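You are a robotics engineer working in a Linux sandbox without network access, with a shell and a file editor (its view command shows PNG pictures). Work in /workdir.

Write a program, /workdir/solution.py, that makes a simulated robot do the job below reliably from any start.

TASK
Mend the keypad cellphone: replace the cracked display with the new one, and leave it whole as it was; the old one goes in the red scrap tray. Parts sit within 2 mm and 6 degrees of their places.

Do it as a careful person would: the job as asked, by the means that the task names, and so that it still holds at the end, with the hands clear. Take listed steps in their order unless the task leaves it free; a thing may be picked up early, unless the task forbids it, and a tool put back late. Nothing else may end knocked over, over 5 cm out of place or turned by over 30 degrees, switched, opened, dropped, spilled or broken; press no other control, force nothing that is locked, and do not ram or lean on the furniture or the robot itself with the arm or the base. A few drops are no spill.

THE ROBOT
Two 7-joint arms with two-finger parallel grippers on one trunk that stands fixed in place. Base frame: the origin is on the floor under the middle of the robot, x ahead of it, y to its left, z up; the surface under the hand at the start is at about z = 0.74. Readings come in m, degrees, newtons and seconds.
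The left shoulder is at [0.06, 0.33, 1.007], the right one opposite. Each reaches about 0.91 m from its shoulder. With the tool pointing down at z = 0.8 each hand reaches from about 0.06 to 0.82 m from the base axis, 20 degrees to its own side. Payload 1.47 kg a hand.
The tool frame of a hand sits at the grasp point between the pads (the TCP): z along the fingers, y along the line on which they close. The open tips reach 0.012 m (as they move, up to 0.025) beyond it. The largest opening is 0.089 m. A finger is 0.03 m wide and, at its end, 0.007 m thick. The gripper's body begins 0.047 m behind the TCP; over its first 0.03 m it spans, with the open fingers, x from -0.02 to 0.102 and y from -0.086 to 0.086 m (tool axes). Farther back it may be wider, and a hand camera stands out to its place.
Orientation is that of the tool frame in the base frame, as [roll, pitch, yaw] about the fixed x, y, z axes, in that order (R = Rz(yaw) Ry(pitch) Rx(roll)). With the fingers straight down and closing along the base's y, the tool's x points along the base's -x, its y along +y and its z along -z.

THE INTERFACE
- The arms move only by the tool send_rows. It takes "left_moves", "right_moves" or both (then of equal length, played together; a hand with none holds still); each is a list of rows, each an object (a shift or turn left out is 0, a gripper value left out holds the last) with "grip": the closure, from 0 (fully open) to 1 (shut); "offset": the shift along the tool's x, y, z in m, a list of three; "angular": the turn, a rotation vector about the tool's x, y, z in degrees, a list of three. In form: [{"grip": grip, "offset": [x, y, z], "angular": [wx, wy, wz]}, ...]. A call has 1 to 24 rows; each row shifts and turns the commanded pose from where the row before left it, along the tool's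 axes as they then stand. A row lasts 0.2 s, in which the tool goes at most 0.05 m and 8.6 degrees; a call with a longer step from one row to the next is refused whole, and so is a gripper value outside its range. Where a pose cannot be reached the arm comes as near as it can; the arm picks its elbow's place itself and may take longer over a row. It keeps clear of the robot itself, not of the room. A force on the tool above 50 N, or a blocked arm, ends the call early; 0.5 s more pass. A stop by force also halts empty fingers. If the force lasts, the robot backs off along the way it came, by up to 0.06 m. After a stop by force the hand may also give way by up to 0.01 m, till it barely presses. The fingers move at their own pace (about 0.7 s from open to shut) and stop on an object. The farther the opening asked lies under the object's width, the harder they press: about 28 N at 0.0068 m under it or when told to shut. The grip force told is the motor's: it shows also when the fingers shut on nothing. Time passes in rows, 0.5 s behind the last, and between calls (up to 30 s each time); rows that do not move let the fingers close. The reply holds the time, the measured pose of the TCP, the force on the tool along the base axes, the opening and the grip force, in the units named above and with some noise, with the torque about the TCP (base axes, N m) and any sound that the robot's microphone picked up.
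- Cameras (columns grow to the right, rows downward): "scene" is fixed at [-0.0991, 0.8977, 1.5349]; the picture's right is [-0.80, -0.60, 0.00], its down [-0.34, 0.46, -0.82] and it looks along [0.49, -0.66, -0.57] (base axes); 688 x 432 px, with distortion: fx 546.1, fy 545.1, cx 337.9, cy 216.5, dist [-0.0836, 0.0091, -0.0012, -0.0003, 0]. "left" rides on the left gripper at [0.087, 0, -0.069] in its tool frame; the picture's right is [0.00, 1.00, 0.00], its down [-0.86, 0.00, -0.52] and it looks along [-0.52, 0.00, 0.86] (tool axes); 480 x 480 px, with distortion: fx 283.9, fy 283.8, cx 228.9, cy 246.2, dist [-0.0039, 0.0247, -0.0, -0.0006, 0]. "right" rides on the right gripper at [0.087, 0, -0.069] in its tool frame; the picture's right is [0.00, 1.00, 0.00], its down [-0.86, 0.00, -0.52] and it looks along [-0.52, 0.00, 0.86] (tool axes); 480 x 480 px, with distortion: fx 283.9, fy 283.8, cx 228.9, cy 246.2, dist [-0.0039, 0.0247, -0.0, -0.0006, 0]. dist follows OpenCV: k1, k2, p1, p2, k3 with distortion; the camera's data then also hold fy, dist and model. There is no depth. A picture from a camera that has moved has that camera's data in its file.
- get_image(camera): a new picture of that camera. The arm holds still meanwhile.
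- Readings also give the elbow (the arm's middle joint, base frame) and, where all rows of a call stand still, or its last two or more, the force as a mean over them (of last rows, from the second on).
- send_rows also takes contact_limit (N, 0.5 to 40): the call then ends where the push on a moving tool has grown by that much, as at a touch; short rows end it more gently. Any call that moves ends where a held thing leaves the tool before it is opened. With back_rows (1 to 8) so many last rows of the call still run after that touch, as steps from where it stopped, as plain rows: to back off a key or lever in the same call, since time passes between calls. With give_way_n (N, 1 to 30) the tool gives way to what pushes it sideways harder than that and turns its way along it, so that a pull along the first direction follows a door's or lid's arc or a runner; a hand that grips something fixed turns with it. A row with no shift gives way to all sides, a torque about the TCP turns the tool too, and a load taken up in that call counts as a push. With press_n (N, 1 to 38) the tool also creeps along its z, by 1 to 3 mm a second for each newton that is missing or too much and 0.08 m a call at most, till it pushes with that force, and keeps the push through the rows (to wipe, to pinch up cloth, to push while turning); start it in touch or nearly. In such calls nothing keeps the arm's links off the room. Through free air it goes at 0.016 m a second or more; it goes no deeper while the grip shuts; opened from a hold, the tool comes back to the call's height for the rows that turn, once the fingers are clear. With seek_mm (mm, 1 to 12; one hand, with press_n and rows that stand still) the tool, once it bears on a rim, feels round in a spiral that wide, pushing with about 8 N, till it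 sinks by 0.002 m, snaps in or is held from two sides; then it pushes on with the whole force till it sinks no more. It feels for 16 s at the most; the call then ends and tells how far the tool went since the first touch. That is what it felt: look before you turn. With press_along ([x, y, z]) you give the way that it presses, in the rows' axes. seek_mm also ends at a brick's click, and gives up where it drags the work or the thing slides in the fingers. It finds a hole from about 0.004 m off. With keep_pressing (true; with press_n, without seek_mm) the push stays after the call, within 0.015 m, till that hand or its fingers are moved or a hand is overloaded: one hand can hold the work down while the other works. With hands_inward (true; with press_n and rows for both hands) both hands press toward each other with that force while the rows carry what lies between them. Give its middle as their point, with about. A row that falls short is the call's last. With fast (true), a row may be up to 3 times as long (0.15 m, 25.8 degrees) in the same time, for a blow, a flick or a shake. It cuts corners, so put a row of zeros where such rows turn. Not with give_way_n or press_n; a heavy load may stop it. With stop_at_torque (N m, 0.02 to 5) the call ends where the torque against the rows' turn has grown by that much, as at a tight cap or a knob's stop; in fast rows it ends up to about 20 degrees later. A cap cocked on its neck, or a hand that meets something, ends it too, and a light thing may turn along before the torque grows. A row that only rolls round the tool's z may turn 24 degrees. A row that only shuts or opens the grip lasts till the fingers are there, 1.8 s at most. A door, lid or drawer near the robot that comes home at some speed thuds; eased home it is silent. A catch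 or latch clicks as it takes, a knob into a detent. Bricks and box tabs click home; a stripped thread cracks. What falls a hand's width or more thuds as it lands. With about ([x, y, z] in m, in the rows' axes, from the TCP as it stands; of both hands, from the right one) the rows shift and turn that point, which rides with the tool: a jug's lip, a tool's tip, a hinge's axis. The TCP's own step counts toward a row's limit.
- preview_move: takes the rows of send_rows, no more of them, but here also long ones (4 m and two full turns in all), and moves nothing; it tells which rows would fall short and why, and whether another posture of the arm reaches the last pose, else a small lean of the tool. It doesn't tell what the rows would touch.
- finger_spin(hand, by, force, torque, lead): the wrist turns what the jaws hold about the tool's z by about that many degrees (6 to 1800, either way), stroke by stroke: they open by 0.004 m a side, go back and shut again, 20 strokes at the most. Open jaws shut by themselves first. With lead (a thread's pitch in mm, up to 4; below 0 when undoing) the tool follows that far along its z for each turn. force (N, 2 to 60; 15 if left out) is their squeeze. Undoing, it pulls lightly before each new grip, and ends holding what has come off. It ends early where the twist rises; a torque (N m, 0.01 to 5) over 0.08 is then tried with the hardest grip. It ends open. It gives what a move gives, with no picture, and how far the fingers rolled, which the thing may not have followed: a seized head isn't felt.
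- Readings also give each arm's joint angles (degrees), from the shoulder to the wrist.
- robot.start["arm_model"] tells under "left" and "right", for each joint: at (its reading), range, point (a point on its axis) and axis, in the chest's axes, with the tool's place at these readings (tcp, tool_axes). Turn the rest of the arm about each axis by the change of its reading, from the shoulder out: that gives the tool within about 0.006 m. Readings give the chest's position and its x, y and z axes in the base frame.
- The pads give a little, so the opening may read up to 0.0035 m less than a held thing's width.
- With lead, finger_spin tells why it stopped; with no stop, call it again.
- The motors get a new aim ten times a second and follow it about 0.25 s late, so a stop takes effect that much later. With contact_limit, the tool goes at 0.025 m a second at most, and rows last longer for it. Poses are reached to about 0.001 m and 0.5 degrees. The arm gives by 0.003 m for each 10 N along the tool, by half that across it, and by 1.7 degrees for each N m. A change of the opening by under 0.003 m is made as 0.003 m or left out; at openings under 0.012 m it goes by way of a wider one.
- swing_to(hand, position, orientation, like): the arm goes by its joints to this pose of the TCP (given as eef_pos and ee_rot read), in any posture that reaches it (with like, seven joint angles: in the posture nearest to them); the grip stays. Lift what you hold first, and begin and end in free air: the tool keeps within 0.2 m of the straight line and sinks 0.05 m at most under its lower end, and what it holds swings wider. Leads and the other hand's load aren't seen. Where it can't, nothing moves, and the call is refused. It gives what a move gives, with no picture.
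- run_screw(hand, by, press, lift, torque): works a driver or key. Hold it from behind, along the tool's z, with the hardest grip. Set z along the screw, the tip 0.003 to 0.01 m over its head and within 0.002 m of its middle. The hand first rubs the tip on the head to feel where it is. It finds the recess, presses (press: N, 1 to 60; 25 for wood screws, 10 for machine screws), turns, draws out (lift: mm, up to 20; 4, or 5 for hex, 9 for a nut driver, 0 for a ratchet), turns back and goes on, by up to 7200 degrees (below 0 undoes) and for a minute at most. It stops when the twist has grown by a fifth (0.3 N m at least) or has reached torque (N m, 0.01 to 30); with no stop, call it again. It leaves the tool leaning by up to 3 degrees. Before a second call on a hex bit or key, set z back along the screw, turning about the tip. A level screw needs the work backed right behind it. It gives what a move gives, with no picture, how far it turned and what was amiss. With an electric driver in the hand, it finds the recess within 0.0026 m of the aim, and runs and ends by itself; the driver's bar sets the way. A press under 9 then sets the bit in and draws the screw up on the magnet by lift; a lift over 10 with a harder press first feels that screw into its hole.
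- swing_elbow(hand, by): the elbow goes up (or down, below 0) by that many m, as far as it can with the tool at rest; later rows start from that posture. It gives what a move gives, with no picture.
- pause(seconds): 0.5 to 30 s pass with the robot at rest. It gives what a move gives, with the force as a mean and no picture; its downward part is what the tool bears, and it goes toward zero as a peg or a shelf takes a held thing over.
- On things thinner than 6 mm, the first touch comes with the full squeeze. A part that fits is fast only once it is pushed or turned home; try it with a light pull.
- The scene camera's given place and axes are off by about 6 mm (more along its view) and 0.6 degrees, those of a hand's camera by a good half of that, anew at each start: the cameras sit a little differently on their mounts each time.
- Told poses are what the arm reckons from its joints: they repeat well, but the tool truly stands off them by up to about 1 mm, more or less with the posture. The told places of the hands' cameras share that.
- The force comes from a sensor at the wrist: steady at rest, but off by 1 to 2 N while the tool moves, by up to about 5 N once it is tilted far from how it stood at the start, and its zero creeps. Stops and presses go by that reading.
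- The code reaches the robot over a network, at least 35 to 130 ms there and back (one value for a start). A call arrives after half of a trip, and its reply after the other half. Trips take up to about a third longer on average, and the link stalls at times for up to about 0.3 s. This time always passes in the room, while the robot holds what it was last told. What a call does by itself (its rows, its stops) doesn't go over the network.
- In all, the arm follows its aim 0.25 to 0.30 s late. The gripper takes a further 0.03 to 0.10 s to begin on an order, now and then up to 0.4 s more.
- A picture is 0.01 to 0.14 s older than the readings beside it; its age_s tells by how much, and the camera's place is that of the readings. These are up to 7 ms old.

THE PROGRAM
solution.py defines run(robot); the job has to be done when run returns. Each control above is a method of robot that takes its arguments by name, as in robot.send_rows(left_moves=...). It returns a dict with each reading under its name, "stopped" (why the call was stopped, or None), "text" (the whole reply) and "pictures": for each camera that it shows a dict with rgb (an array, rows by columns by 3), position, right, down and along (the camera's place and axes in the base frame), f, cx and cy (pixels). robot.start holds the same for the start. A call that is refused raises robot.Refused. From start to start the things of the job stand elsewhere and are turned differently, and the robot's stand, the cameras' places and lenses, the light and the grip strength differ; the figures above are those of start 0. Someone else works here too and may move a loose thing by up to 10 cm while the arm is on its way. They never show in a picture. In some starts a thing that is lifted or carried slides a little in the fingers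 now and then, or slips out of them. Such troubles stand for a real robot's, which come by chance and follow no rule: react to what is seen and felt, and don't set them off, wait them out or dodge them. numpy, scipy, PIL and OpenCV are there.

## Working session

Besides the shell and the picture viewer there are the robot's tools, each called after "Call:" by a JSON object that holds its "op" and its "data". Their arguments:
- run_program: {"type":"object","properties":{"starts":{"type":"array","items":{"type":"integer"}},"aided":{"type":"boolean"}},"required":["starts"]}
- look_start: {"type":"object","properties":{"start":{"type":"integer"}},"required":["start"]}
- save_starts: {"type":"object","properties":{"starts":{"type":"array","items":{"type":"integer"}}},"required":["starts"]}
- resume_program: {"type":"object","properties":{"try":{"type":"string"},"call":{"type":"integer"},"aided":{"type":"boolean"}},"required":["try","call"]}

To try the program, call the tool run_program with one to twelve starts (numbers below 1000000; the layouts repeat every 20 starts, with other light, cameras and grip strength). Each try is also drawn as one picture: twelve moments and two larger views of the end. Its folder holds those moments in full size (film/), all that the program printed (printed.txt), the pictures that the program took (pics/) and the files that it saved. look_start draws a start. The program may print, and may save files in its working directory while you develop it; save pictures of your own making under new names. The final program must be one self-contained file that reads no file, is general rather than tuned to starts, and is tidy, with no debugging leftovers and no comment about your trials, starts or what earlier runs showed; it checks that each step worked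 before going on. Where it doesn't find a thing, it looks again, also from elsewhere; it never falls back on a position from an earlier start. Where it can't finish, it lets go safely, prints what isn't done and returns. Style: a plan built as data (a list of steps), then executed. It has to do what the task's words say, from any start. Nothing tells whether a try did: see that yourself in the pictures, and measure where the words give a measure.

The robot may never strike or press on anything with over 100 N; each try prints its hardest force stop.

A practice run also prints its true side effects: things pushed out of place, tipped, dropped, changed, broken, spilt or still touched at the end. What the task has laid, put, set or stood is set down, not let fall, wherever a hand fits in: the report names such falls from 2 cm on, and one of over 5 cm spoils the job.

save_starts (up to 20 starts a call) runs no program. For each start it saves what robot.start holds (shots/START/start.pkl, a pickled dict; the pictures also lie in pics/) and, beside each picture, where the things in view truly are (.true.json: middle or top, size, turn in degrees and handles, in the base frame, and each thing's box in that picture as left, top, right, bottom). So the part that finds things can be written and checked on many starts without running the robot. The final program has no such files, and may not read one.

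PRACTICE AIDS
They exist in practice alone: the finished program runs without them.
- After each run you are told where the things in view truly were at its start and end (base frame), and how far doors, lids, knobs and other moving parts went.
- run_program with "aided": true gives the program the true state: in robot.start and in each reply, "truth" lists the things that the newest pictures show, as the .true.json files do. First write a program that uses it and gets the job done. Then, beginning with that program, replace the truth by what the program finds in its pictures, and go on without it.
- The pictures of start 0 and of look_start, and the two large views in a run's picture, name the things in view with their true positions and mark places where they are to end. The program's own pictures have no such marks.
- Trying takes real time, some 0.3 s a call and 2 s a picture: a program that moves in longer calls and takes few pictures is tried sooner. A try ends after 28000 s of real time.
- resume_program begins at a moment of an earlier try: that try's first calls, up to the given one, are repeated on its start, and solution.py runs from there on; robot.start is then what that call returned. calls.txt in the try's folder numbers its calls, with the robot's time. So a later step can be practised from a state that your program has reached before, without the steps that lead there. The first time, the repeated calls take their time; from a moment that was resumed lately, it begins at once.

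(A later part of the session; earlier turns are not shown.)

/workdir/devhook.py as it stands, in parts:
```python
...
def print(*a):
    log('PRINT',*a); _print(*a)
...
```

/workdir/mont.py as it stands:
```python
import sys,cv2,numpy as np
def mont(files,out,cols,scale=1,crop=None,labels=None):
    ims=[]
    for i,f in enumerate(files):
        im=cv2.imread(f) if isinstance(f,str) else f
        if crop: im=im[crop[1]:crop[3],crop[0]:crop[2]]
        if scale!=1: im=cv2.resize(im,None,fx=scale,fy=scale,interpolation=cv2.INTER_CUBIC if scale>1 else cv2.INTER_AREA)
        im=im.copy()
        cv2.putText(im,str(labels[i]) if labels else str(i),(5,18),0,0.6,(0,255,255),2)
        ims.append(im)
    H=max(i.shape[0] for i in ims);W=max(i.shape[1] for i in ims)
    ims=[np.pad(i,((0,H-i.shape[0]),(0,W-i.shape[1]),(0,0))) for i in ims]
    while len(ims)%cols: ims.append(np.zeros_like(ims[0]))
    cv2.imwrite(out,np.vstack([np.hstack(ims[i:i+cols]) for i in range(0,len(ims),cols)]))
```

```bash
cd /workdir && sed -n 800,1174p main.py
```

```text
        hand = apply(self.upright(find.pose) @ grip_on(find.face), hand_outline(find.face.width + 9 * MM))
        overlap = (self.ground(hand, find.face.front) - hand[:, 2]).max()
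        return not self.on_phone(find.pose) and (tilt(find.pose) > 22 * DEG or overlap > 1.2 * MM)

    def way_clear(self, part, pose):
        """The shift that slides a part to a bare place, short and past as little as can be."""
        if self.in_tray(pose):
            return (self.where[TRAY][:3, 3] - pose[:3, 3]) * [1, 1, 0]
        here = at_height(levelled(pose), self.table)
        self.travel(self.camera_over(level(*here[:3, 3], heading(self.phone)), 0.04, 0, self.table + 0.27))
        table = TableMap(self.arm.look(), here)
        table.leave_out(part, pose)
        spots = self.in_reach(table.spots(max(part.length, 0.06) + 0.006, part.width + 0.036))
        shifts = spots[np.linalg.norm(spots - here[:3, 3], axis=1) > 0.015] - here[:3, 3]
        if not len(shifts):
            raise Setback(f"there is no room for the {part.name}")
        x, y = table.cells(here[:3, 3] + np.linspace(0, 1, 12)[:, None, None] * shifts).T
        crowding = table.crowding(part.length, part.width)[y, x].mean(1)
        return shifts[np.argmin(np.linalg.norm(shifts, axis=1) * (1 + 10 * crowding))]

    def slide_clear(self, find):
        """Draw a part out from where it lies, under the tips of the shut fingers."""
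        arm, part, pose = self.arm, find.face.front, find.pose
        shift = self.way_clear(part, pose)
        downhill = pose[:3, 2] * [1, 1, 0]
        tool = level(*(pose[:3, 3] + 6 * MM * downhill), heading(self.phone)) @ FINGERS_DOWN
        self.travel(at_height(tool, self.table + 0.08))
        arm.jaws(0)
        self.fallen.add(part)
        if not arm.feel_down(self.table + finger_length(0) - 3 * MM):
            raise Setback(f"the {part.name} wasn't felt")
        arm.move(shifted(arm.aim, shift), 3 * MM, press_n=3, give_way_n=12)
        arm.aim = arm.pose
        self.where[part] = shifted(levelled(pose), shift)
        self.go(at_height(shifted(tool, shift), self.table + 0.08), 0.01)

    def turn_over(self, find):
        """Pass a part that lies face down to the other hand, which lays it down face up."""
        part, back = find.face.front, find.face
        spot = self.parking_spot(part)
        self.pick(find)
        meeting = frame(turn([-90 * DEG * self.arm.side, 0, 0]), [0.36, 0, self.table + 0.2])
        self.go(at_height(self.arm.aim, meeting[2, 3]))
        self.go(self.tool_for(meeting), rest=2)
        self.arm.settle(self.arm.aim)

        grip = level(-back.grip_x, 0, finger_length(part.width) - part.height - 1.5 * MM, np.pi) @ FINGERS_DOWN
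        tool = meeting @ frame(turn([np.pi, 0, 0]), -UP * part.height) @ grip
        self.other.jaws(part.width + 0.016)
        for goal, step in ((tool @ level(0, 0, -0.06), 0.03), (tool, 0.01)):
            if not self.other.move(goal, step, rest=2):
                raise Setback("the other hand didn't get there")
        self.other.settle(tool)
        self.other.jaws(part.width - 8 * MM)
        if abs(self.other.opening - part.width) > 2.5 * MM:
            raise Setback(f"the other hand missed the {part.name}")

        self.arm.jaws(part.width + 0.016)
        self.arm, self.other = self.other, self.arm
        self.held, self.grasp, self.origin = part, np.linalg.inv(grip), spot @ grip
        self.make_room()
        self.go(at_height(self.origin, meeting[2, 3]))
        self.go(at_height(self.origin, self.carry_height()))
        self.set_down(spot)
        self.fallen.add(part)
        self.change_back()

    def change_back(self):
        """The working hand takes over again."""
        if self.arm.hand != WORKING_HAND:
            self.arm.move(at_height(self.arm.aim, self.table + 0.25))
            self.arm, self.other = self.other, self.arm
        self.make_room()

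    def take(self, part, find=None, any_face=False):
        """Pick a part up; one that lies awkwardly is first slid clear or turned over."""
        for _ in range(5):
            find = find or self.locate(part)
            if self.cramped(find):
                self.slide_clear(find)
            elif find.face is part or any_face:
                return self.pick(find)
            else:
                self.turn_over(find)
            find = None
        raise Setback(f"the {part.name} doesn't come to lie well")

    def pick(self, find):
        """Take a part by its long sides and lift it."""
        arm, part, pose = self.arm, find.face, self.upright(find.pose)
        above = pose @ level(0, 0, part.grip_depth + 6 * MM) @ grip_on(part)
        self.travel(at_height(above, max(above[2, 3], self.table + 0.075)))
        arm.jaws(part.width + 9 * MM)
        if arm.feel(above, 5 * MM, 5.0):
            raise Setback(f"something is in the way over the {part.name}")
        self.go(above, rest=1)
        last = arm.look()
        pose = self.upright(fit_lying([*find.views, last], part, find.pose, self.floors(part))[0])
        if fit([last], part, pose, HELD)[1] < MATCH / 2:
            raise Setback(f"the {part.name} has been moved")
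        if part in self.untouched and agree(pose, self.seat[part], 1.5 * MM, 1.5 * DEG):
            self.seat[part] = pose
        self.untouched.discard(part)
        grip = pose @ grip_on(part)
        self.go(shifted(grip, pose[:3, 2] * (part.grip_depth + 2 * MM)), 0.01)
        arm.settle(arm.aim)
        if arm.feel(grip):
            short = arm.pose[2, 3] - grip[2, 3]
            if short > 1.5 * MM:
                if not self.on_phone(pose):
                    self.slide_clear(find)
                raise Setback(f"the fingers met something before they were round the {part.name}")
            grip = shifted(grip, pose[:3, 2] * max(short + 0.8 * MM, 0))
            self.go(grip)
        arm.settle(grip)
        grasp, self.origin = np.linalg.inv(arm.pose) @ pose, arm.aim
        arm.jaws(part.width - 8 * MM)
        if abs(arm.opening - part.width) > 2.5 * MM:
            raise Setback(f"the fingers missed the {part.name}")
        self.held, self.grasp = part, grasp
        self.go(shifted(arm.aim, UP * 0.02), 2 * MM)
        self.go(at_height(arm.aim, self.carry_height()), 0.01)

    @staticmethod
    def upright(pose):
        return levelled(pose) if tilt(pose) < 3 * DEG else pose

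    def check_grasp(self, view):
        """See how the part lies in the fingers now."""
        part, expected = self.held, self.arm.pose @ self.grasp
        guesses = [expected @ level(x * MM, 0, z * MM) for x in (0, -4, 4, -8, 8) for z in (0, -3)]
        pose, share = max((fit([view], part, g, SLID) for g in guesses), key=lambda f: f[1])
        steady, steady_share = fit([view], part, expected, HELD)
        if max(share, steady_share) < MATCH * 0.7:
            raise Setback(f"the {part.name} doesn't lie in the fingers as it should")
        if steady_share >= share - DOUBT:
            pose = steady
        self.grasp = np.linalg.inv(self.arm.pose) @ pose

    def tool_for(self, pose):
        return pose @ np.linalg.inv(self.grasp)

    def release(self):
        self.arm.jaws(self.held.width + 9 * MM)
        self.let_go(tidily=True)
        self.go(shifted(self.arm.aim, UP * 0.015), 5 * MM)

    def lower(self, tool, slack):
        """From carrying height, feel down to where the tool should meet the ground under its part."""
        self.go(shifted(tool, UP * slack), 0.01)
        touched = self.arm.feel_down(tool[2, 3] - 8 * MM)
        self.check_hold()
        if not touched or self.arm.pose[2, 3] > tool[2, 3] + 0.015:
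            raise Setback(f"the ground under the {self.held.name} isn't where it should be")

    def set_down(self, pose):
        tool = self.arm.leaned_to_reach(self.tool_for(pose))
        self.travel(at_height(tool, self.carry_height()))
        self.lower(tool, 0.022)
        self.release()

    def bring_to_seat(self, seat, tolerance):
        """Carry the held part to just over its seat and lower it till it touches."""
        arm = self.arm
        self.travel(at_height(self.tool_for(seat), self.carry_height()))
        self.check_grasp(arm.look())
        self.go(shifted(self.tool_for(seat), UP * 6 * MM), 0.01, rest=2)
        self.check_grasp(arm.look())
        tool = self.tool_for(seat)
        self.go(shifted(tool, UP * 3 * MM), 0.01)
        arm.settle(arm.aim, tolerance)
        touched = arm.feel_down(tool[2, 3] - 4 * MM)
        self.check_hold()
        if not touched:
            raise Setback(f"the {self.held.name} didn't meet its seat")
        return tool

    def recover(self):
        """Make the hand empty and free: a part that it holds goes back where it came from."""
        arm = self.arm
        self.other.jaws(FULL_OPENING)
        self.make_room()
        if self.held and arm.opening > self.held.width - 4 * MM:
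            height = max(arm.aim[2, 3], self.carry_height())
            arm.move(at_height(arm.aim, height), 0.01)
            arm.move(at_height(self.origin, height), 0.02)
            arm.feel_down(self.origin[2, 3] - 0.015)
        if self.held:
            arm.jaws(self.held.width + 9 * MM)
            self.let_go(tidily=False)
        elif arm.aim[2, 3] < self.table + 0.07:
            arm.jaws(min(arm.opening + 0.015, FULL_OPENING))
        goal = at_height(arm.aim, max(arm.aim[2, 3], self.table + 0.09))
        arm.move(goal, 0.01) or arm.move(goal, 0.01)
        self.change_back()

    # ---- the steps

    def make_room(self):
        """The hand that isn't working draws back and goes aside."""
        other = self.other
        aside = level(0.25, 0.55 * other.side, other.aim[2, 3], heading(other.aim)) @ FINGERS_DOWN
        if distance(other.pose, aside) < 0.03:
            return
        if tilt(other.aim) > 45 * DEG:
            back = other.aim @ level(0, 0, -0.06)
            other.move(back, 0.01) or other.move(back, 0.01)
        other.move(aside)
        if distance(other.pose, aside) > 0.03:
            other.aim = other.pose
            raise Setback("the other hand is in the way")

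    def glimpse_phone(self):
        """The cover's rough pose, from the first pictures or else from stations over the table."""
        middle, floors = level(0.48, 0, 0), [self.table + SHELL]
        if COVER not in self.where:
            for arm in (self.arm, self.other):
                for find in search([View(self.robot.start["pictures"][arm.hand])], COVER, middle, 0.25, floors):
                    return levelled(find.pose)
        for x, y in ((0.45, -0.12), (0.45, 0.05), (0.45, -0.25), (0.55, -0.12), (0.35, -0.12), (0.45, 0.2)):
            self.travel(self.camera_over(level(x, y, 0, -90 * DEG), 0, 0, self.table + 0.31))
            for find in search([self.arm.look()], COVER, level(x, y + 0.1, 0), 0.25, floors):
                return levelled(find.pose)
        raise Setback("the phone isn't to be seen")

    def measure_phone(self):
        """Find the phone, feel its height, and calibrate the hand's camera on its keypad."""
        arm = self.arm
        arm.mount = np.zeros(6)
        cover = self.where[COVER] = self.glimpse_phone()
        sightings = []
        for x, yaw, height in ((0, 0, 0.16), (0, -50, 0.07), (0, 40, 0.07), (0, 0, 0.045), (-0.035, 0, 0.055)):
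            self.travel(cover @ level(x, 0, height, yaw * DEG) @ FINGERS_DOWN)
            view = arm.look()
            rotations = [turn(UP * (heading(cover) + 2 * DEG * k)) for k in range(-3, 4)]
            guesses = rough_matches(view, COVER, cover[:3, 3], 0.02, rotations)
            pose, share = max((fit([view], COVER, g, ANYHOW) for g in [cover, *guesses]), key=lambda f: f[1])
            if share > 0.85:
                sightings.append(Sighting(view, COVER, pose, 1.2))
                cover = levelled(pose)
        if len(sightings) < 4:
            raise Setback("the phone isn't seen well enough")
        _, cover = calibrate(sightings, cover)

        opening = 0.032         # the fingers then come down beside the window
        arm.jaws(opening)
        self.travel(cover @ level(DISPLAY_X, 0, finger_length(opening) + 0.015) @ FINGERS_DOWN)
        if not arm.feel_down(arm.aim[2, 3] - 0.03):
            raise Setback("the phone wasn't felt")
        top = arm.pose[2, 3] - finger_length(opening)
        self.go(shifted(arm.aim, UP * 0.02), 0.01)
        arm.mount, cover = calibrate(sightings, at_height(cover, top))
        self.table = top - COVER_TOP
        self.phone = cover
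        for part, x in ((COVER, 0), (RETAINER, DISPLAY_X), (OLD, DISPLAY_X)):
            self.seat[part] = self.where[part] = cover @ level(x, 0, SHELL + part.height - COVER_TOP)
        self.untouched = set(self.seat)
        self.far_side = np.sign(cover[:2, 1] @ cover[:2, 3])

    def take_stock(self, *parts):
        """See that these are there before the phone is taken apart."""
        for x in (0.22, 0.02):
            view = self.overview(x)
            for part in (p for p in parts if p not in self.where):
                for find in self.search([view], [part], self.phone @ level(x - 0.14, 0, 0), 0.25)[:1]:
                    self.where[part] = find.pose
        for part in (p for p in parts if p not in self.where):
            self.locate(part)

    def on_phone(self, pose):
        return pose[2, 3] > self.table + SHELL - 5 * MM and distance(pose, self.phone) < 0.09

    def take_off(self, part):
        """Pull a part off the phone and lay it on the table; it ends face up, with room round it."""
        spot = self.parking_spot(part)
        find = self.locate(part)
        if self.on_phone(find.pose) or self.cramped(find) or find.face is not part:
            self.take(part, find)
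            self.set_down(spot)
            if self.on_phone(self.locate(part).pose):
                raise Setback(f"the {part.name} is still on the phone")

    def in_tray(self, pose):
        x, y, z = apply(np.linalg.inv(self.where[TRAY]), pose[:3, 3])
        return abs(x) < TRAY.length / 2 - 0.012 and abs(y) < TRAY.width / 2 - 0.012 and z < -0.006

    def scrap(self, part):
        """Lay a part in the scrap tray."""
        self.locate(TRAY)
        find = self.locate(part)
        if self.in_tray(find.pose):
            return
        self.take(part, find, any_face=True)
        self.set_down(at_height(self.locate(TRAY).pose, self.table + TRAY_FLOOR + part.height))
        self.locate(TRAY)
        if not self.in_tray(self.locate(part).pose):
            raise Setback(f"the {part.name} isn't in the tray")

    def between_ribs(self, find):
        seat, pose = self.seat[OLD], find.pose
        return (find.face is NEW and self.on_phone(pose)
                and agree(at_height(pose, seat[2, 3]), seat, 0.9 * MM, 1.4 * DEG))

    def lay_in(self, part):
        """Lay a display between the ribs of the phone."""
        find = self.locate(part)
        if self.between_ribs(find):
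            return
        self.take(part, find)
        tool = self.bring_to_seat(self.seat[OLD], 0.25 * MM)
        self.arm.settle(at_height(tool, self.arm.pose[2, 3]), 0.25 * MM)
        if self.arm.pose[2, 3] > tool[2, 3] + 0.5 * MM:
            self.arm.feel_down(tool[2, 3] - MM)
        self.release()
        if not self.between_ribs(self.locate(part)):
            raise Setback(f"the {part.name} doesn't lie between the ribs")

    def snap_on(self, part):
        """Put a part on its seat and press it home: first in the grip, if need be then from above."""
        arm, seat = self.arm, self.seat[part]
        self.take(part)
        arm.clicked = False
        self.bring_to_seat(seat, 0.4 * MM)
        arm.press(17)
        self.release()
        pose = self.locate(part).pose
        if not arm.clicked and agree(pose, seat, 3 * MM, 5 * DEG):
            opening = 0.023
            arm.jaws(opening)
            self.travel(seat @ level(0, 0, finger_length(opening) + 5 * MM) @ FINGERS_DOWN)
            arm.settle(arm.aim)
            arm.feel_down(arm.aim[2, 3] - 0.01)
            arm.press(40)
            self.go(shifted(arm.aim, UP * 0.015), 5 * MM)
            pose = self.locate(part).pose
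        if not arm.clicked and part is RETAINER:
            self.take_off(RETAINER)
            self.lay_in(NEW)
        if not arm.clicked or not agree(pose, seat, 1.8 * MM, 3 * DEG):
            raise Setback(f"the {part.name} hasn't snapped home")

    def withdraw(self):
        self.go(at_height(self.arm.aim, max(self.arm.aim[2, 3], self.table + 0.2)))
        self.arm.jaws(FULL_OPENING)


PLAN = [
    ("move the other hand aside", Job.make_room, ()),
    ("measure the phone", Job.measure_phone, ()),
    ("find the new display and the scrap tray", Job.take_stock, (NEW, TRAY)),
    ("take off the cover", Job.take_off, (COVER,)),
    ("take off the retainer", Job.take_off, (RETAINER,)),
    ("put the cracked display in the scrap tray", Job.scrap, (OLD,)),
    ("lay in the new display", Job.lay_in, (NEW,)),
    ("snap on the retainer", Job.snap_on, (RETAINER,)),
    ("snap on the cover", Job.snap_on, (COVER,)),
    ("take the hand away", Job.withdraw, ()),
]
ATTEMPTS = 7


def run(robot):
    job = Job(robot)
    for number, (name, action, arguments) in enumerate(PLAN):
        for _ in range(ATTEMPTS):
            try:
                action(job, *arguments)
                break
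            except (Setback, robot.Refused) as trouble:
                print(f"{name}: {trouble}")
                job.recover()
        else:
            print("Not done: " + "; ".join(step[0] for step in PLAN[number:]))
            return
    print("The phone is mended.")
```

```bash
cd /workdir && cat devhook.py drophook.py mk.sh lg.sh vv.py; ls runs | tail -8
```

```text
# ======== development hooks (not part of the final program)
import pickle, time as _time, traceback
np.set_printoptions(precision=2,suppress=True,linewidth=200)
LOG=open('log.txt','w'); _J={}
def log(*a):
    LOG.write(' '.join(str(x) for x in a)+'\n'); LOG.flush()
_print=print
def print(*a):
    log('PRINT',*a); _print(*a)
def rel(A,B):
    D=np.linalg.inv(A)@B; return np.concatenate([D[:3,3]*1000,turn_vector(D[:3,:3])/DEG])
def ps(T): return None if T is None else '%s y%.2f t%.1f'%(T[:3,3]*1000,heading(T)/DEG,tilt(T)/DEG)
def _wrap(cls,name,after):
    f=getattr(cls,name)
    def g(self,*a,**k):
        r=f(self,*a,**k); after(self,r,*a,**k); return r
    setattr(cls,name,g)
def _note(self,r,reply):
    _J['n']=_J.get('n',-2)+1; _J['t']=reply.get('time')
    ex=[l[:110] for l in reply.get('text','').split('\n') if l and not l.startswith(('left','right','chest','time','stops so')) and 'as much as' not in l]
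    if ex and _J['n']>0: log('    [%d] t%s'%(_J['n'],_J['t']),ex,'w',self.opening,'F',self.force)
_wrap(Arm,'note',_note)
def _look(self):
    g=self.robot.get_image(camera=self.hand); p=g['pictures'][self.hand]; _J['n']+=1
    view=View(p,self.mount); self.pose=view.told@np.linalg.inv(self.camera)
    d=dict(p); d['mount']=self.mount; d['truth']=g.get('truth'); d['pose']=self.pose; d['w']=self.opening
    pickle.dump(d,open('v%03d.pkl'%_J['n'],'wb')); view.n=_J['n']
    return view
Arm.look=_look
_fit=fit; _last=[]; _two=[]
def fit(views,part,guess,spread,*a):
    r=_fit(views,part,guess,spread,*a); _last.append(r[1]); return r
_fl=fit_lying
def fit_lying(views,part,guess,floors):
    r=_fl(views,part,guess,floors); _two.append(r[1]); return r
_pk=Job.pick
def _pick(self,find):
    log('   pick',find.face.name,'back'*(find.face is not find.face.front),ps(find.pose)); _pk(self,find); log('   picked d',rel(find.pose,self.origin@self.grasp))
Job.pick=_pick
_se=search
def search(views,part,*a):
    _two.clear(); R=_se(views,part,*a); r=R[0].pose if R else None; j=_J['job']; _two.sort(reverse=True)
    log('   see v%s'%getattr(views[0],'n','-'),part.name+' back'*(part is not part.front),'x%d'%len(views),ps(r),len(R),'q%.2f'%R[0].share if R else '',np.array(_two[:3]),
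        ('seat '+str(rel(j.seat.get(part,j.seat.get(OLD)),r)[[0,1,2,5]])) if r is not None and part is not TRAY and j.seat and j.on_phone(r) else ''); return R
_wrap(Job,'way_clear',lambda s,r,p,pose:log('   slide from',rel(s.phone,pose)[:2],'by',r@s.phone[:3,:3]*1000))
_to=Job.turn_over
def _turn(self,f):
    log('   turn over'); _to(self,f); log('   turned')
Job.turn_over=_turn
_cg=Job.check_grasp
def _check_grasp(self,view):
    g=self.grasp; _last.clear()
    try: _cg(self,view)
    finally: log('   grasp v%s'%view.n,rel(g,self.grasp),'q slid %.2f held %.2f'%(max(_last[:-1]),_last[-1]),'w',self.arm.opening)
Job.check_grasp=_check_grasp
_wrap(Arm,'feel',lambda s,r,g,*a:log('   feel',r,'z %.1f to %.1f'%(s.pose[2,3]*1000,g[2,3]*1000),s.force) if r or not a else 0)
_wrap(Job,'bring_to_seat',lambda s,r,seat,tol:log('   at seat',rel(seat,s.arm.pose@s.grasp),s.arm.force))
_cal=calibrate
def calibrate(*a):
    m,c=_cal(*a); log('   phone',ps(c),'mount',m[:3]*1000,m[3:]/DEG); return m,c
_wrap(Job,'parking_spot',lambda s,r,p:log('   spot',rel(s.phone,r)[:2]))
_mv=Arm.move; _pr=Arm.press
def _press(self,limit):
    fs=[]
    def mv(*a,**k):
        r=_mv(self,*a,**k); fs.append('%.0f/%.0f/%.0f@%.1f'%(*self.force,self.pose[2,3]*1000%100)); return r
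    self.move=mv; _pr(self,limit); del self.move; log('   press',limit,self.clicked,' '.join(fs[-5:]),'w',self.opening)
Arm.press=_press
_jw=Arm.jaws
def _jaws(self,o):
    _jw(self,o)
    if self.opening>o+0.003 and o<0.08: log('   gripped',self.opening,ps(self.pose),self.force)
Arm.jaws=_jaws
_wrap(Job,'__init__',lambda s,r,robot:_J.update(job=s))
def _step(name,action):
    def g(job,*a):
        _J['step']=name; log('STEP',name,'call',_J['n'],'t',_J['t'],'cpu %.0f'%_time.process_time()); action(job,*a)
    return g
PLAN=[(n,_step(n,a),x) for n,a,x in PLAN]

# ---- development only: let go of a part at a random point of a carry, to practise the recovery
_mv0=Arm.move; _dropped=set(); P_DROP=0.8
def _dmove(self,goal,step=0.03,rest=0,**o):
    j=_J['job']
    if 'rng' not in _J: _J['rng']=np.random.default_rng(int(j.robot.start['pictures']['left']['rgb'].sum())+SEED)
    rng=_J['rng']
    if j.held and self is j.arm and distance(self.aim,goal)>0.075 and _J['step'] not in _dropped:
        _dropped.add(_J['step'])
        if rng.random()<P_DROP:
            a=self.aim; w=j.held.width; name=j.held.name
            f=rng.uniform(0.08,0.55) if 'take off' in _J['step'] else rng.uniform(0.5,0.92) if 'snap' in _J['step'] else rng.uniform(0.1,0.9)
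            shift=goal[:3,3]-a[:3,3]; spin=turn_vector(a[:3,:3].T@goal[:3,:3])
            n=int(np.ceil(max(np.linalg.norm(shift)/0.02,np.linalg.norm(spin)/(7*DEG))))
            k=int(f*n); fr=f*n-k
            steps=([fr/n] if fr>0.02 else [])+[1/n]*k; m=len(steps); steps+=[1/n]*min(2,n-k-1)+[0]
            rows=[]; done=0
            for i,s in enumerate(steps):
                r={"offset":(shift@a[:3,:3]@turn(spin*done)*s).tolist(),"angular":(spin*s/DEG).tolist()}; done+=s
                if i>=m: r['grip']=1-(w+0.004)/FULL_OPENING
                rows.append(r)
            self.send(rows); self.send([{"grip":1-(w-0.008)/FULL_OPENING}])
            v=self.look(); d=pickle.load(open('v%03d.pkl'%v.n,'rb'))
            for t in d['truth'] or []:
                if name in t['name'] and 'centre' in t: log('DEVDROP',name,'f%.2f'%f,(rel(j.phone,level(*t['centre'],t['yaw']*DEG))[[0,1,2,5]]+[0,0,40,0]).round(),'tilt',t['tilt'])
            self.aim=self.pose; self.lost_hold=True; self.stopped='dev drop'
            return False
    return _mv0(self,goal,step,rest,**o)
Arm.move=_dmove
#!/bin/bash
cat main.py devhook.py > solution.py
if [ -n "$1" ]; then echo "SEED=$1" >> solution.py; cat drophook.py >> solution.py; fi
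#!/bin/bash
# lg.sh N [pattern]: condensed logs of the last N runs
for d in $(ls -d runs/* | tail -$1); do echo "=== $d"; grep -E "${2:-PRINT|stopped|thud|Error}" $d/log.txt | cut -c1-${3:-170}; done
import sys,pickle,numpy as np,cv2
from mont import mont
def crops(run,ns,out='my/m.png',cols=5,scale=2.0,crop=(140,130,330,380)):
    ims=[pickle.load(open(f'runs/{run}/v{n:03d}.pkl','rb'))['rgb'][:,:,::-1] for n in ns]
    mont(ims,out,cols,scale,crop,labels=ns)
if __name__=='__main__':
    full=sys.argv[1]=='full'
    a=sys.argv[2:] if full else sys.argv[1:]
    if full: crops(a[0],[int(x) for x in a[1:]],cols=4,scale=1,crop=None)
    else: crops(a[0],[int(x) for x in a[1:]],crop=(135,90,325,370))
025_start5
025_start6
025_start7
025_start8
025_start9
026_start0
026_start3
026_start7
```

```bash
cd /workdir && for s in 7; do cut -c1-200 runs/026_start$s/log.txt | sed -n 1,110p; done
```

```text
STEP move the other hand aside call 0 t 0.0 cpu 0
STEP measure the phone call 1 t 4.0 cpu 0
   see v- cover x1 [455.21  68.71 780.  ] y-89.47 t0.0 1 q0.98 [0.98 0.98 0.98] 
   phone [458.08  67.17 779.49] y-90.10 t0.0 mount [-3.77  3.19  1.83] [0.15 0.27 0.22]
   feel True z 804.4 to 789.3 [-0.2  0.1  0.2]
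   phone [458.08  67.17 779.56] y-90.10 t0.0 mount [-3.77  3.23  1.77] [0.15 0.27 0.22]
STEP find the new display and the scrap tray call 20 t 35.8 cpu 5
   see v24 new display x1 None 0  [0.52 0.5  0.45] 
   see v24 scrap tray x1 [462.8  -99.95 762.58] y-90.15 t0.0 1 q1.00 [1.   0.68 0.61] 
   see v26 new display x1 [392.21 275.56 756.17] y-96.39 t0.0 1 q0.71 [0.71 0.62 0.52] 
STEP take off the cover call 26 t 48.5 cpu 13
   spot [  20. -102.]
   see v32 cover x1 [458.05  67.45 779.55] y-90.11 t0.0 1 q1.00 [1. 1. 1.] seat [-0.28 -0.03 -0.02 -0.01]
   pick cover  [458.05  67.45 779.55] y-90.11 t0.0
   feel False z 797.2 to 797.2 [-0.2  0.2  0. ]
   gripped 0.0468 [458.2  67.6 797.4] y-90.10 t0.1 [0.4 0.7 0.2]
    [46] t75.4 ['heard: pop'] w 0.0468 F [ 0.   0.3 -0.3]
   picked d [ 0.37 -0.23 -0.14  0.1   0.1   0.03]
DEVDROP cover f0.22 [  4. -49.   9.  -3.] tilt 12
PRINT take off the cover: the cover slipped out of the fingers
STEP take off the cover call 51 t 80.0 cpu 14
   spot [  20. -142.]
   see v58 cover x3 [408.62  63.56 751.3 ] y-93.03 t12.3 1 q0.82 [0.82 0.82 0.82] 
   see v58 cover back x3 None 0  [0.4  0.4  0.37] 
   slide from [  3.69 -49.46] by [ -3.78 -73.9    0.  ]
   feel True z 777.3 to 761.4 [-0.3  0.1  0.5]
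   see v77 cover x3 None 0  [0.6 0.6 0.6] 
   see v77 cover back x3 None 0  [0.42 0.42 0.42] 
   see v84 cover x1 [408.26  63.39 753.1 ] y-93.09 t11.5 1 q0.88 [0.88 0.88 0.88] 
   see v84 cover back x1 [408.19  65.8  754.15] y-92.90 t10.8 1 q0.76 [0.76 0.76 0.73] 
   see v87 cover x3 [408.36  63.43 751.34] y-92.84 t12.5 1 q0.85 [0.85 0.85 0.85] 
   see v87 cover back x3 None 0  [0.47 0.45 0.45] 
   slide from [  3.82 -49.71] by [ -3.53 -73.92   0.  ]
   feel True z 776.9 to 761.4 [-0.6  0.2  0.8]
   see v106 cover x3 None 0  [0.59 0.59 0.54] 
   see v106 cover back x3 None 0  [0.42 0.42 0.41] 
   see v113 cover x1 [408.14  63.44 752.85] y-92.94 t11.9 1 q0.88 [0.88 0.88 0.88] 
   see v113 cover back x1 [408.09  65.91 753.91] y-92.77 t10.2 1 q0.72 [0.72 0.71 0.69] 
   see v116 cover x3 [408.35  63.65 751.49] y-92.89 t12.4 1 q0.83 [0.83 0.82 0.82] 
   see v116 cover back x3 None 0  [0.47 0.46 0.45] 
   slide from [  3.61 -49.73] by [ -3.6  -73.91   0.  ]
   feel True z 777.0 to 761.4 [-0.6  0.4  0.5]
   see v135 cover x3 None 0  [0.55 0.55 0.55] 
   see v135 cover back x3 None 0  [0.41 0.4  0.38] 
   see v142 cover x1 [407.85  63.39 752.82] y-92.90 t11.7 1 q0.88 [0.88 0.88 0.88] 
   see v142 cover back x1 [407.61  65.55 754.47] y-92.72 t10.3 1 q0.72 [0.72 0.72 0.7 ] 
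   see v145 cover x3 [408.08  63.67 751.72] y-92.75 t12.7 1 q0.82 [0.82 0.82 0.82] 
   see v145 cover back x3 None 0  [0.46 0.45 0.45] 
   slide from [  3.58 -49.99] by [ -3.42 -73.92   0.  ]
   feel True z 776.8 to 761.4 [-0.5  0.4  0.5]
   see v164 cover x3 None 0  [0.6  0.6  0.46] 
   see v164 cover back x3 None 0  [0.41 0.41 0.41] 
   see v171 cover x1 [407.88  63.42 752.79] y-92.86 t11.6 1 q0.88 [0.88 0.88 0.88] 
   see v171 cover back x1 [407.8   65.99 753.73] y-92.74 t11.0 1 q0.76 [0.76 0.74 0.71] 
   see v174 cover x3 [408.13  63.61 751.09] y-92.66 t12.8 1 q0.85 [0.85 0.82 0.82] 
   see v174 cover back x3 None 0  [0.42 0.41 0.4 ] 
   slide from [  3.65 -49.95] by [ -3.31 -73.93   0.  ]
   feel True z 776.9 to 761.4 [-0.3  0.5  0.5]
PRINT take off the cover: the cover doesn't come to lie well
STEP take off the cover call 190 t 457.6 cpu 179
   spot [  20. -142.]
   see v197 cover x3 None 0  [0.48 0.48 0.33] 
   see v197 cover back x3 None 0  [0.37 0.37 0.36] 
   see v204 cover x1 [407.79  63.51 752.85] y-92.93 t11.5 1 q0.88 [0.88 0.88 0.88] 
   see v204 cover back x1 [407.74  66.03 753.67] y-92.74 t11.1 1 q0.79 [0.79 0.77 0.75] 
   see v207 cover x3 [408.13  63.63 751.22] y-92.79 t12.2 1 q0.85 [0.85 0.85 0.85] 
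   see v207 cover back x3 None 0  [0.48 0.45 0.45] 
   slide from [  3.62 -49.95] by [ -3.47 -73.92   0.  ]
   feel True z 777.1 to 761.4 [-0.4  0.6  0.3]
   see v226 cover x3 None 0  [0.55 0.55 0.41] 
   see v226 cover back x3 None 0  [0.4  0.39 0.39] 
   see v233 cover x1 [407.42  63.53 752.9 ] y-92.66 t11.8 1 q0.88 [0.88 0.88 0.88] 
   see v233 cover back x1 [407.32  65.94 753.89] y-92.48 t11.2 1 q0.79 [0.79 0.78 0.76] 
   see v236 cover x3 [407.8   63.79 751.21] y-92.55 t12.5 1 q0.85 [0.85 0.83 0.83] 
   see v236 cover back x3 None 0  [0.47 0.42 0.42] 
   slide from [  3.47 -50.27] by [ -3.16 -73.93   0.  ]
   feel True z 777.0 to 761.4 [-0.2  0.6  0.5]
   see v255 cover x3 None 0  [0.59 0.58 0.57] 
   see v255 cover back x3 None 0  [0.41 0.4  0.39] 
   see v262 cover x1 [407.46  63.69 752.85] y-92.59 t11.4 1 q0.88 [0.88 0.88 0.88] 
   see v262 cover back x1 [407.3   66.03 754.  ] y-92.37 t10.9 1 q0.78 [0.78 0.78 0.73] 
   see v265 cover x3 [407.7   63.81 751.37] y-92.41 t12.7 1 q0.85 [0.85 0.85 0.85] 
   see v265 cover back x3 None 0  [0.48 0.44 0.44] 
   slide from [  3.44 -50.38] by [ -2.98 -73.94   0.  ]
   feel True z 776.8 to 761.4 [-0.2  0.7  0.1]
   see v284 cover x3 None 0  [0.54 0.54 0.41] 
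   see v284 cover back x3 None 0  [0.38 0.38 0.38] 
   see v291 cover x1 [407.22  64.01 752.83] y-92.50 t11.6 1 q0.88 [0.88 0.88 0.88] 
   see v291 cover back x1 [407.07  66.43 754.02] y-92.37 t10.5 1 q0.76 [0.76 0.75 0.71] 
   see v294 cover x3 [407.56  63.78 751.06] y-92.31 t12.6 1 q0.86 [0.86 0.86 0.86] 
   see v294 cover back x3 None 0  [0.46 0.46 0.45] 
   slide from [  3.47 -50.52] by [ -2.86 -73.94   0.  ]
   feel True z 776.9 to 761.4 [-0.3  0.5  0.2]
   see v313 cover x3 None 0  [0.61 0.58 0.46] 
   see v313 cover back x3 None 0  [0.39 0.39 0.39] 
   see v320 cover x1 [407.22  63.81 752.76] y-92.35 t11.4 1 q0.88 [0.88 0.88 0.88] 
   see v320 cover back x1 [406.99  66.02 754.13] y-92.12 t10.3 1 q0.73 [0.73 0.73 0.72] 
   see v323 cover x3 [407.46  63.98 750.59] y-92.15 t12.3 1 q0.85 [0.85 0.84 0.84] 
   see v323 cover back x3 None 0  [0.46 0.46 0.38] 
   slide from [  3.28 -50.62] by [ -2.64 -73.95   0.  ]
   feel True z 776.8 to 761.4 [-0.7  0.5  0.5]
PRINT take off the cover: the cover doesn't come to lie well
STEP take off the cover call 339 t 866.8 cpu 366
   spot [  20. -142.]
   see v346 cover x3 None 0  [0.55 0.55 0.4 ] 
   see v346 cover back x3 None 0  [0.42 0.41 0.41] 
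   see v353 cover x1 [406.89  63.95 752.44] y-92.07 t11.3 1 q0.88 [0.88 0.88 0.88] 
   see v353 cover back x1 [406.7   66.31 753.66] y-91.92 t10.4 1 q0.73 [0.73 0.72 0.71] 
   see v356 cover x3 [407.19  63.84 751.09] y-91.97 t12.0 1 q0.81 [0.81 0.8  0.8 ] 
   see v356 cover back x3 None 0  [0.46 0.42 0.42] 
```

```bash
cd /workdir && ls runs/026_start7 | grep -v "^v[0-9]" ; sed -n 58,80p runs/026_start7/calls.txt | cut -c1-330
```

```text
calls.txt
film
film.png
log.txt
pics
printed.txt
solution.py
58 88.7 s get_image
59 90.3 s send_rows
60 90.4 s get_image
61 92.0 s send_rows
62 92.1 s get_image
63 106.4 s send_rows
64 107.8 s send_rows
65 107.9 s get_image
66 109.0 s send_rows
67 111.4 s send_rows
68 112.8 s send_rows
69 118.3 s send_rows
70 123.2 s send_rows
71 128.6 s send_rows
72 129.4 s send_rows
73 131.3 s send_rows
74 132.1 s send_rows
75 133.5 s send_rows
76 134.9 s send_rows
77 135.0 s get_image
78 136.7 s send_rows
79 136.7 s get_image
80 138.4 s send_rows
```

```bash
cd /workdir && python3 vv.py full 026_start7 58 61 64 84
```

```text
Traceback (most recent call last):
  File "/workdir/vv.py", line 9, in <module>
    if full: crops(a[0],[int(x) for x in a[1:]],cols=4,scale=1,crop=None)
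             ~~~~~^^^^^^^^^^^^^^^^^^^^^^^^^^^^^^^^^^^^^^^^^^^^^^^^^^^^^^^
  File "/workdir/vv.py", line 4, in crops
    ims=[pickle.load(open(f'runs/{run}/v{n:03d}.pkl','rb'))['rgb'][:,:,::-1] for n in ns]
                     ~~~~^^^^^^^^^^^^^^^^^^^^^^^^^^^^^^^^^
FileNotFoundError: [Errno 2] No such file or directory: 'runs/026_start7/v061.pkl'
```

```bash
cd /workdir && python3 vv.py full 026_start7 58 60 62 65 && cat > solution.py <<'EOF'
import numpy as np
def run(robot):
    s=robot.start
    print(s['text'])
    rows=[{"offset":[0,0.003,0]}]*8
    r=robot.send_rows(left_moves=[{"offset":[0,0,0]}]*4,press_n=3)
    print(r['text'])
    r=robot.send_rows(left_moves=rows,press_n=3)
    print(r['text'])
    robot.get_image(camera='left')
    robot.get_image(camera='scene')
EOF
```

```text
(no output)
```

View /workdir/my/m.png

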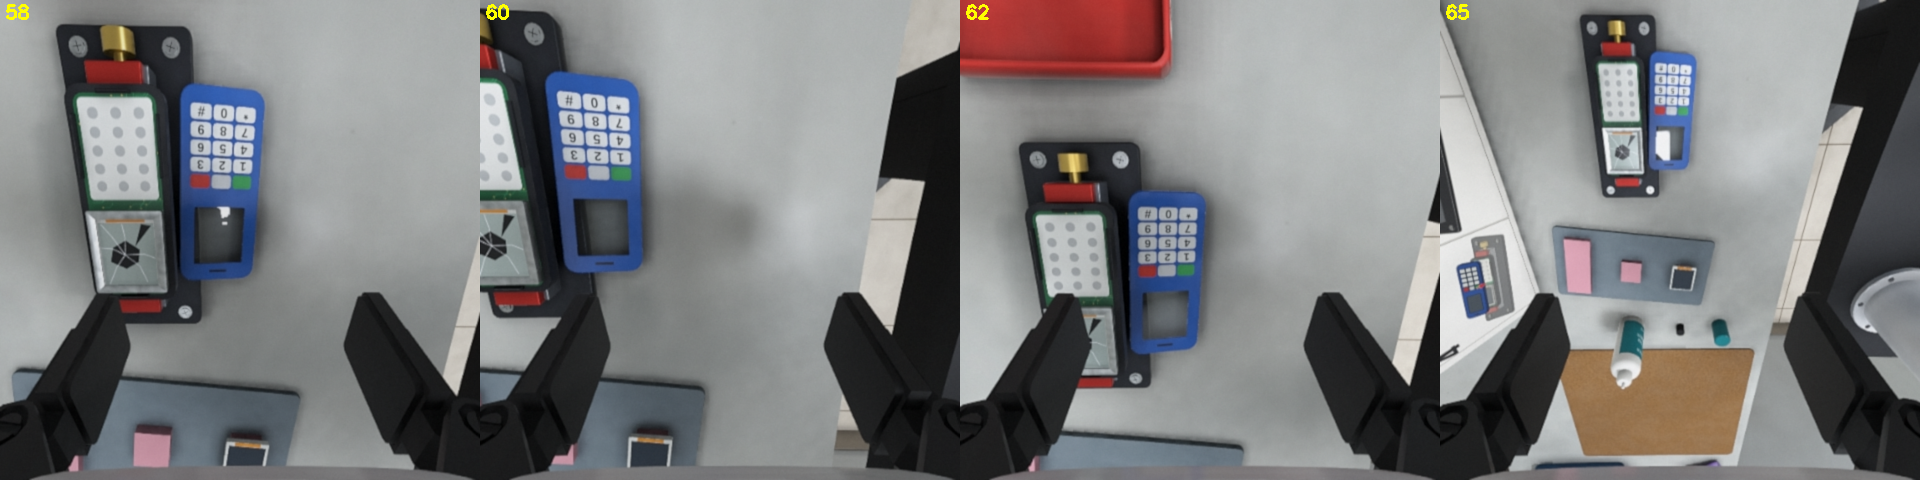

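Call:
{"op": "resume_program", "data": {"try": "026_start7", "call": 69, "aided": true}}

```text
start 7: the program ran to its end; ended at 122 s after 4 calls; force stops 0; side effects: none; picture: runs/027_start7/film.png
truly, at the start (base frame, m): new display middle [0.392, 0.274, 0.755], turned -97.0 degrees; steel display retainer middle [0.458, 0.093, 0.775], turned -90.0 degrees; blue keypad cover middle [0.458, 0.067, 0.777], turned -90.0 degrees; cracked display middle [0.458, 0.093, 0.775], turned -90.0 degrees; red scrap tray top [0.463, -0.101, 0.744], turned -90.0 degrees; red scrap tray middle [0.463, -0.101, 0.752], turned -90.0 degrees; screen spray bottle middle [0.473, 0.38, 0.797], turned -90.0 degrees; teal spray cap middle [0.328, 0.382, 0.758], turned 90.0 degrees; black spray nozzle middle [0.393, 0.385, 0.748], turned 90.0 degrees; small parts board middle [0.463, 0.266, 0.746], turned -97.0 degrees; keypad cellphone leaflet middle [0.708, 0.115, 0.873], turned -88.0 degrees
truly, at the end (base frame, m): new display middle [0.392, 0.274, 0.755], turned -97.0 degrees; steel display retainer middle [0.458, 0.093, 0.775], turned -90.0 degrees; blue keypad cover middle [0.409, 0.063, 0.749], turned -93.0 degrees; cracked display middle [0.458, 0.093, 0.775], turned -90.0 degrees; red scrap tray middle [0.463, -0.101, 0.752], turned -90.0 degrees; small parts board middle [0.463, 0.266, 0.746], turned -97.0 degrees; keypad cellphone leaflet middle [0.708, 0.115, 0.873], turned -88.0 degrees; black spray nozzle middle [0.393, 0.385, 0.748], turned 90.0 degrees; teal spray cap middle [0.328, 0.382, 0.758], turned 90.0 degrees; screen spray bottle middle [0.473, 0.38, 0.797], turned -90.0 degrees
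time: 118.3
left_eef_pos: [0.4076, 0.0632, 0.7962]
left_ee_rot: [179.8, -0.2, -90.1]
left_contact_force: [-0.2, 0.0, -0.3]
left_ft_torque: [-0.01, -0.04, -0.01]
left_grip_width: 0.0
left_grip_force: 18.8
left_joint angles: [76.2, 14.2, -38.2, 134.8, 15.8, 35.0, -64.2]
left_elbow: [0.1179, 0.2291, 1.281]
right_eef_pos: [0.2504, -0.5491, 1.0547]
right_ee_rot: [180.0, 0.2, 180.0]
right_contact_force: [-0.1, 0.0, -0.7]
right_ft_torque: [0.0, -0.01, -0.01]
right_grip_width: 0.0888
right_grip_force: 0.0
right_joint angles: [51.0, -84.1, -40.4, 128.3, -49.6, 121.9, -165.9]
right_elbow: [-0.0939, -0.575, 1.0769]
left joints allow a turn about the tool's z of: [120.0, -270.0]
chest position: [0.0002, -0.0002, 1.0071]
chest axes: [[1.0, 0.0, 0.0], [0.0, 1.0, 0.0], [0.0, 0.0, 1.0]]
time: 119.7
left_eef_pos: [0.4079, 0.0631, 0.7904]
left_ee_rot: [179.8, -0.2, -90.1]
left_contact_force: [-0.4, 0.2, -0.1]
left_mean force: [-0.27, 0.03, -0.13]
left_ft_torque: [-0.04, -0.06, -0.01]
left_grip_width: 0.0
left_grip_force: 19.0
left_joint angles: [75.6, 15.1, -37.4, 134.9, 16.9, 34.2, -65.0]
left_elbow: [0.1201, 0.2251, 1.2789]
right_eef_pos: [0.2504, -0.549, 1.0547]
right_ee_rot: [180.0, 0.2, 180.0]
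right_contact_force: [-0.1, 0.0, -0.8]
right_mean force: [-0.16, 0.05, -0.7]
right_ft_torque: [0.0, -0.02, 0.0]
right_grip_width: 0.0888
right_grip_force: 0.1
right_joint angles: [51.0, -84.1, -40.4, 128.3, -49.6, 121.9, -165.9]
right_elbow: [-0.0939, -0.575, 1.0769]
left joints allow a turn about the tool's z of: [120.0, -270.0]
chest position: [0.0002, -0.0002, 1.0071]
chest axes: [[1.0, 0.0, 0.0], [0.0, 1.0, 0.0], [0.0, 0.0, 1.0]]
time: 121.9
left_eef_pos: [0.3837, 0.0633, 0.7797]
left_ee_rot: [179.9, -0.2, -90.1]
left_contact_force: [-0.3, 0.4, -0.2]
left_ft_torque: [-0.06, -0.05, -0.01]
left_grip_width: 0.0
left_grip_force: 19.3
left_joint angles: [77.4, 13.5, -36.6, 139.2, 16.3, 30.9, -62.7]
left_elbow: [0.1139, 0.23, 1.282]
right_eef_pos: [0.2504, -0.5491, 1.0547]
right_ee_rot: [180.0, 0.2, 180.0]
right_contact_force: [-0.2, 0.1, -0.7]
right_ft_torque: [-0.02, -0.02, 0.0]
right_grip_width: 0.0888
right_grip_force: 0.0
right_joint angles: [51.0, -84.1, -40.4, 128.3, -49.6, 121.9, -165.9]
right_elbow: [-0.0939, -0.575, 1.0769]
left joints allow a turn about the tool's z of: [120.0, -270.0]
chest position: [0.0002, -0.0002, 1.0071]
chest axes: [[1.0, 0.0, 0.0], [0.0, 1.0, 0.0], [0.0, 0.0, 1.0]]
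```

```bash
cd /workdir && cat > solution.py <<'EOF'
import numpy as np
def show(r):
    t=[x for x in r.get('truth') or [] if 'cover' in x['name'] and 'centre' in x]
    ex=[l[:150] for l in r['text'].split('\n') if l and not l.startswith(('left','right','chest','time'))]
    print(r['time'],r.get('left_eef_pos'),r.get('left_contact_force'),r.get('left_ft_torque'),ex,[(x['centre'],x['tilt']) for x in t])
def run(robot):
    s=robot.start
    show(s)
    show(robot.send_rows(left_moves=[{"offset":[0,0,0]}]*6,press_n=5))
    for k in range(3):
        show(robot.send_rows(left_moves=[{"offset":[0,0.002,0]}]*3,press_n=5))
    r=robot.get_image(camera='left')
    print([(x['centre'],x['tilt']) for x in r.get('truth') or [] if 'cover' in x['name'] and 'centre' in x])
EOF
```

```text
(no output)
```

Call:
{"op": "resume_program", "data": {"try": "026_start7", "call": 70, "aided": true}}

```text
start 7: the program ran to its end; ended at 129 s after 5 calls; force stops 0; side effects: kp cover is still touched; picture: runs/028_start7/film.png
truly, at the start (base frame, m): new display middle [0.392, 0.274, 0.755], turned -97.0 degrees; steel display retainer middle [0.458, 0.093, 0.775], turned -90.0 degrees; blue keypad cover middle [0.458, 0.067, 0.777], turned -90.0 degrees; cracked display middle [0.458, 0.093, 0.775], turned -90.0 degrees; red scrap tray top [0.463, -0.101, 0.744], turned -90.0 degrees; red scrap tray middle [0.463, -0.101, 0.752], turned -90.0 degrees; screen spray bottle middle [0.473, 0.38, 0.797], turned -90.0 degrees; teal spray cap middle [0.328, 0.382, 0.758], turned 90.0 degrees; black spray nozzle middle [0.393, 0.385, 0.748], turned 90.0 degrees; small parts board middle [0.463, 0.266, 0.746], turned -97.0 degrees; keypad cellphone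 leaflet middle [0.708, 0.115, 0.873], turned -88.0 degrees
truly, at the end (base frame, m): new display middle [0.392, 0.274, 0.755], turned -97.0 degrees; steel display retainer middle [0.458, 0.093, 0.775], turned -90.0 degrees; blue keypad cover middle [0.409, 0.063, 0.749], turned -93.0 degrees; cracked display middle [0.458, 0.093, 0.775], turned -90.0 degrees; red scrap tray middle [0.463, -0.101, 0.752], turned -90.0 degrees; small parts board middle [0.463, 0.266, 0.746], turned -97.0 degrees; keypad cellphone leaflet middle [0.708, 0.115, 0.873], turned -88.0 degrees; black spray nozzle middle [0.393, 0.385, 0.748], turned 90.0 degrees; teal spray cap middle [0.328, 0.382, 0.758], turned 90.0 degrees; screen spray bottle middle [0.473, 0.38, 0.797], turned -90.0 degrees
123.2 [0.4077, 0.0634, 0.7772] [-0.3, 0.1, 0.5] [-0.03, -0.02, -0.01] ["stopped in row 22 (left hand): the force on the tool changed by as much as was asked; the commanded pose now lies on the row's line, as far along as t"] [([0.409, 0.063, 0.749], 12)]
125.0 [0.4078, 0.0634, 0.7767] [-2.3, 1.5, 5.3] [-0.04, -0.02, -0.02] [] [([0.409, 0.063, 0.749], 12)]
126.2 [0.4028, 0.0632, 0.7761] [1.1, 0.3, 2.8] [-0.06, -0.08, 0.0] [] [([0.409, 0.063, 0.749], 12)]
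127.5 [0.3965, 0.0635, 0.7748] [1.0, 1.5, 3.7] [-0.06, -0.08, 0.01] [] [([0.409, 0.064, 0.749], 13)]
128.7 [0.3885, 0.0639, 0.7732] [-0.3, -0.1, -0.2] [0.0, -0.03, -0.01] [] [([0.409, 0.063, 0.749], 12)]
[([0.409, 0.063, 0.749], 13)]
```

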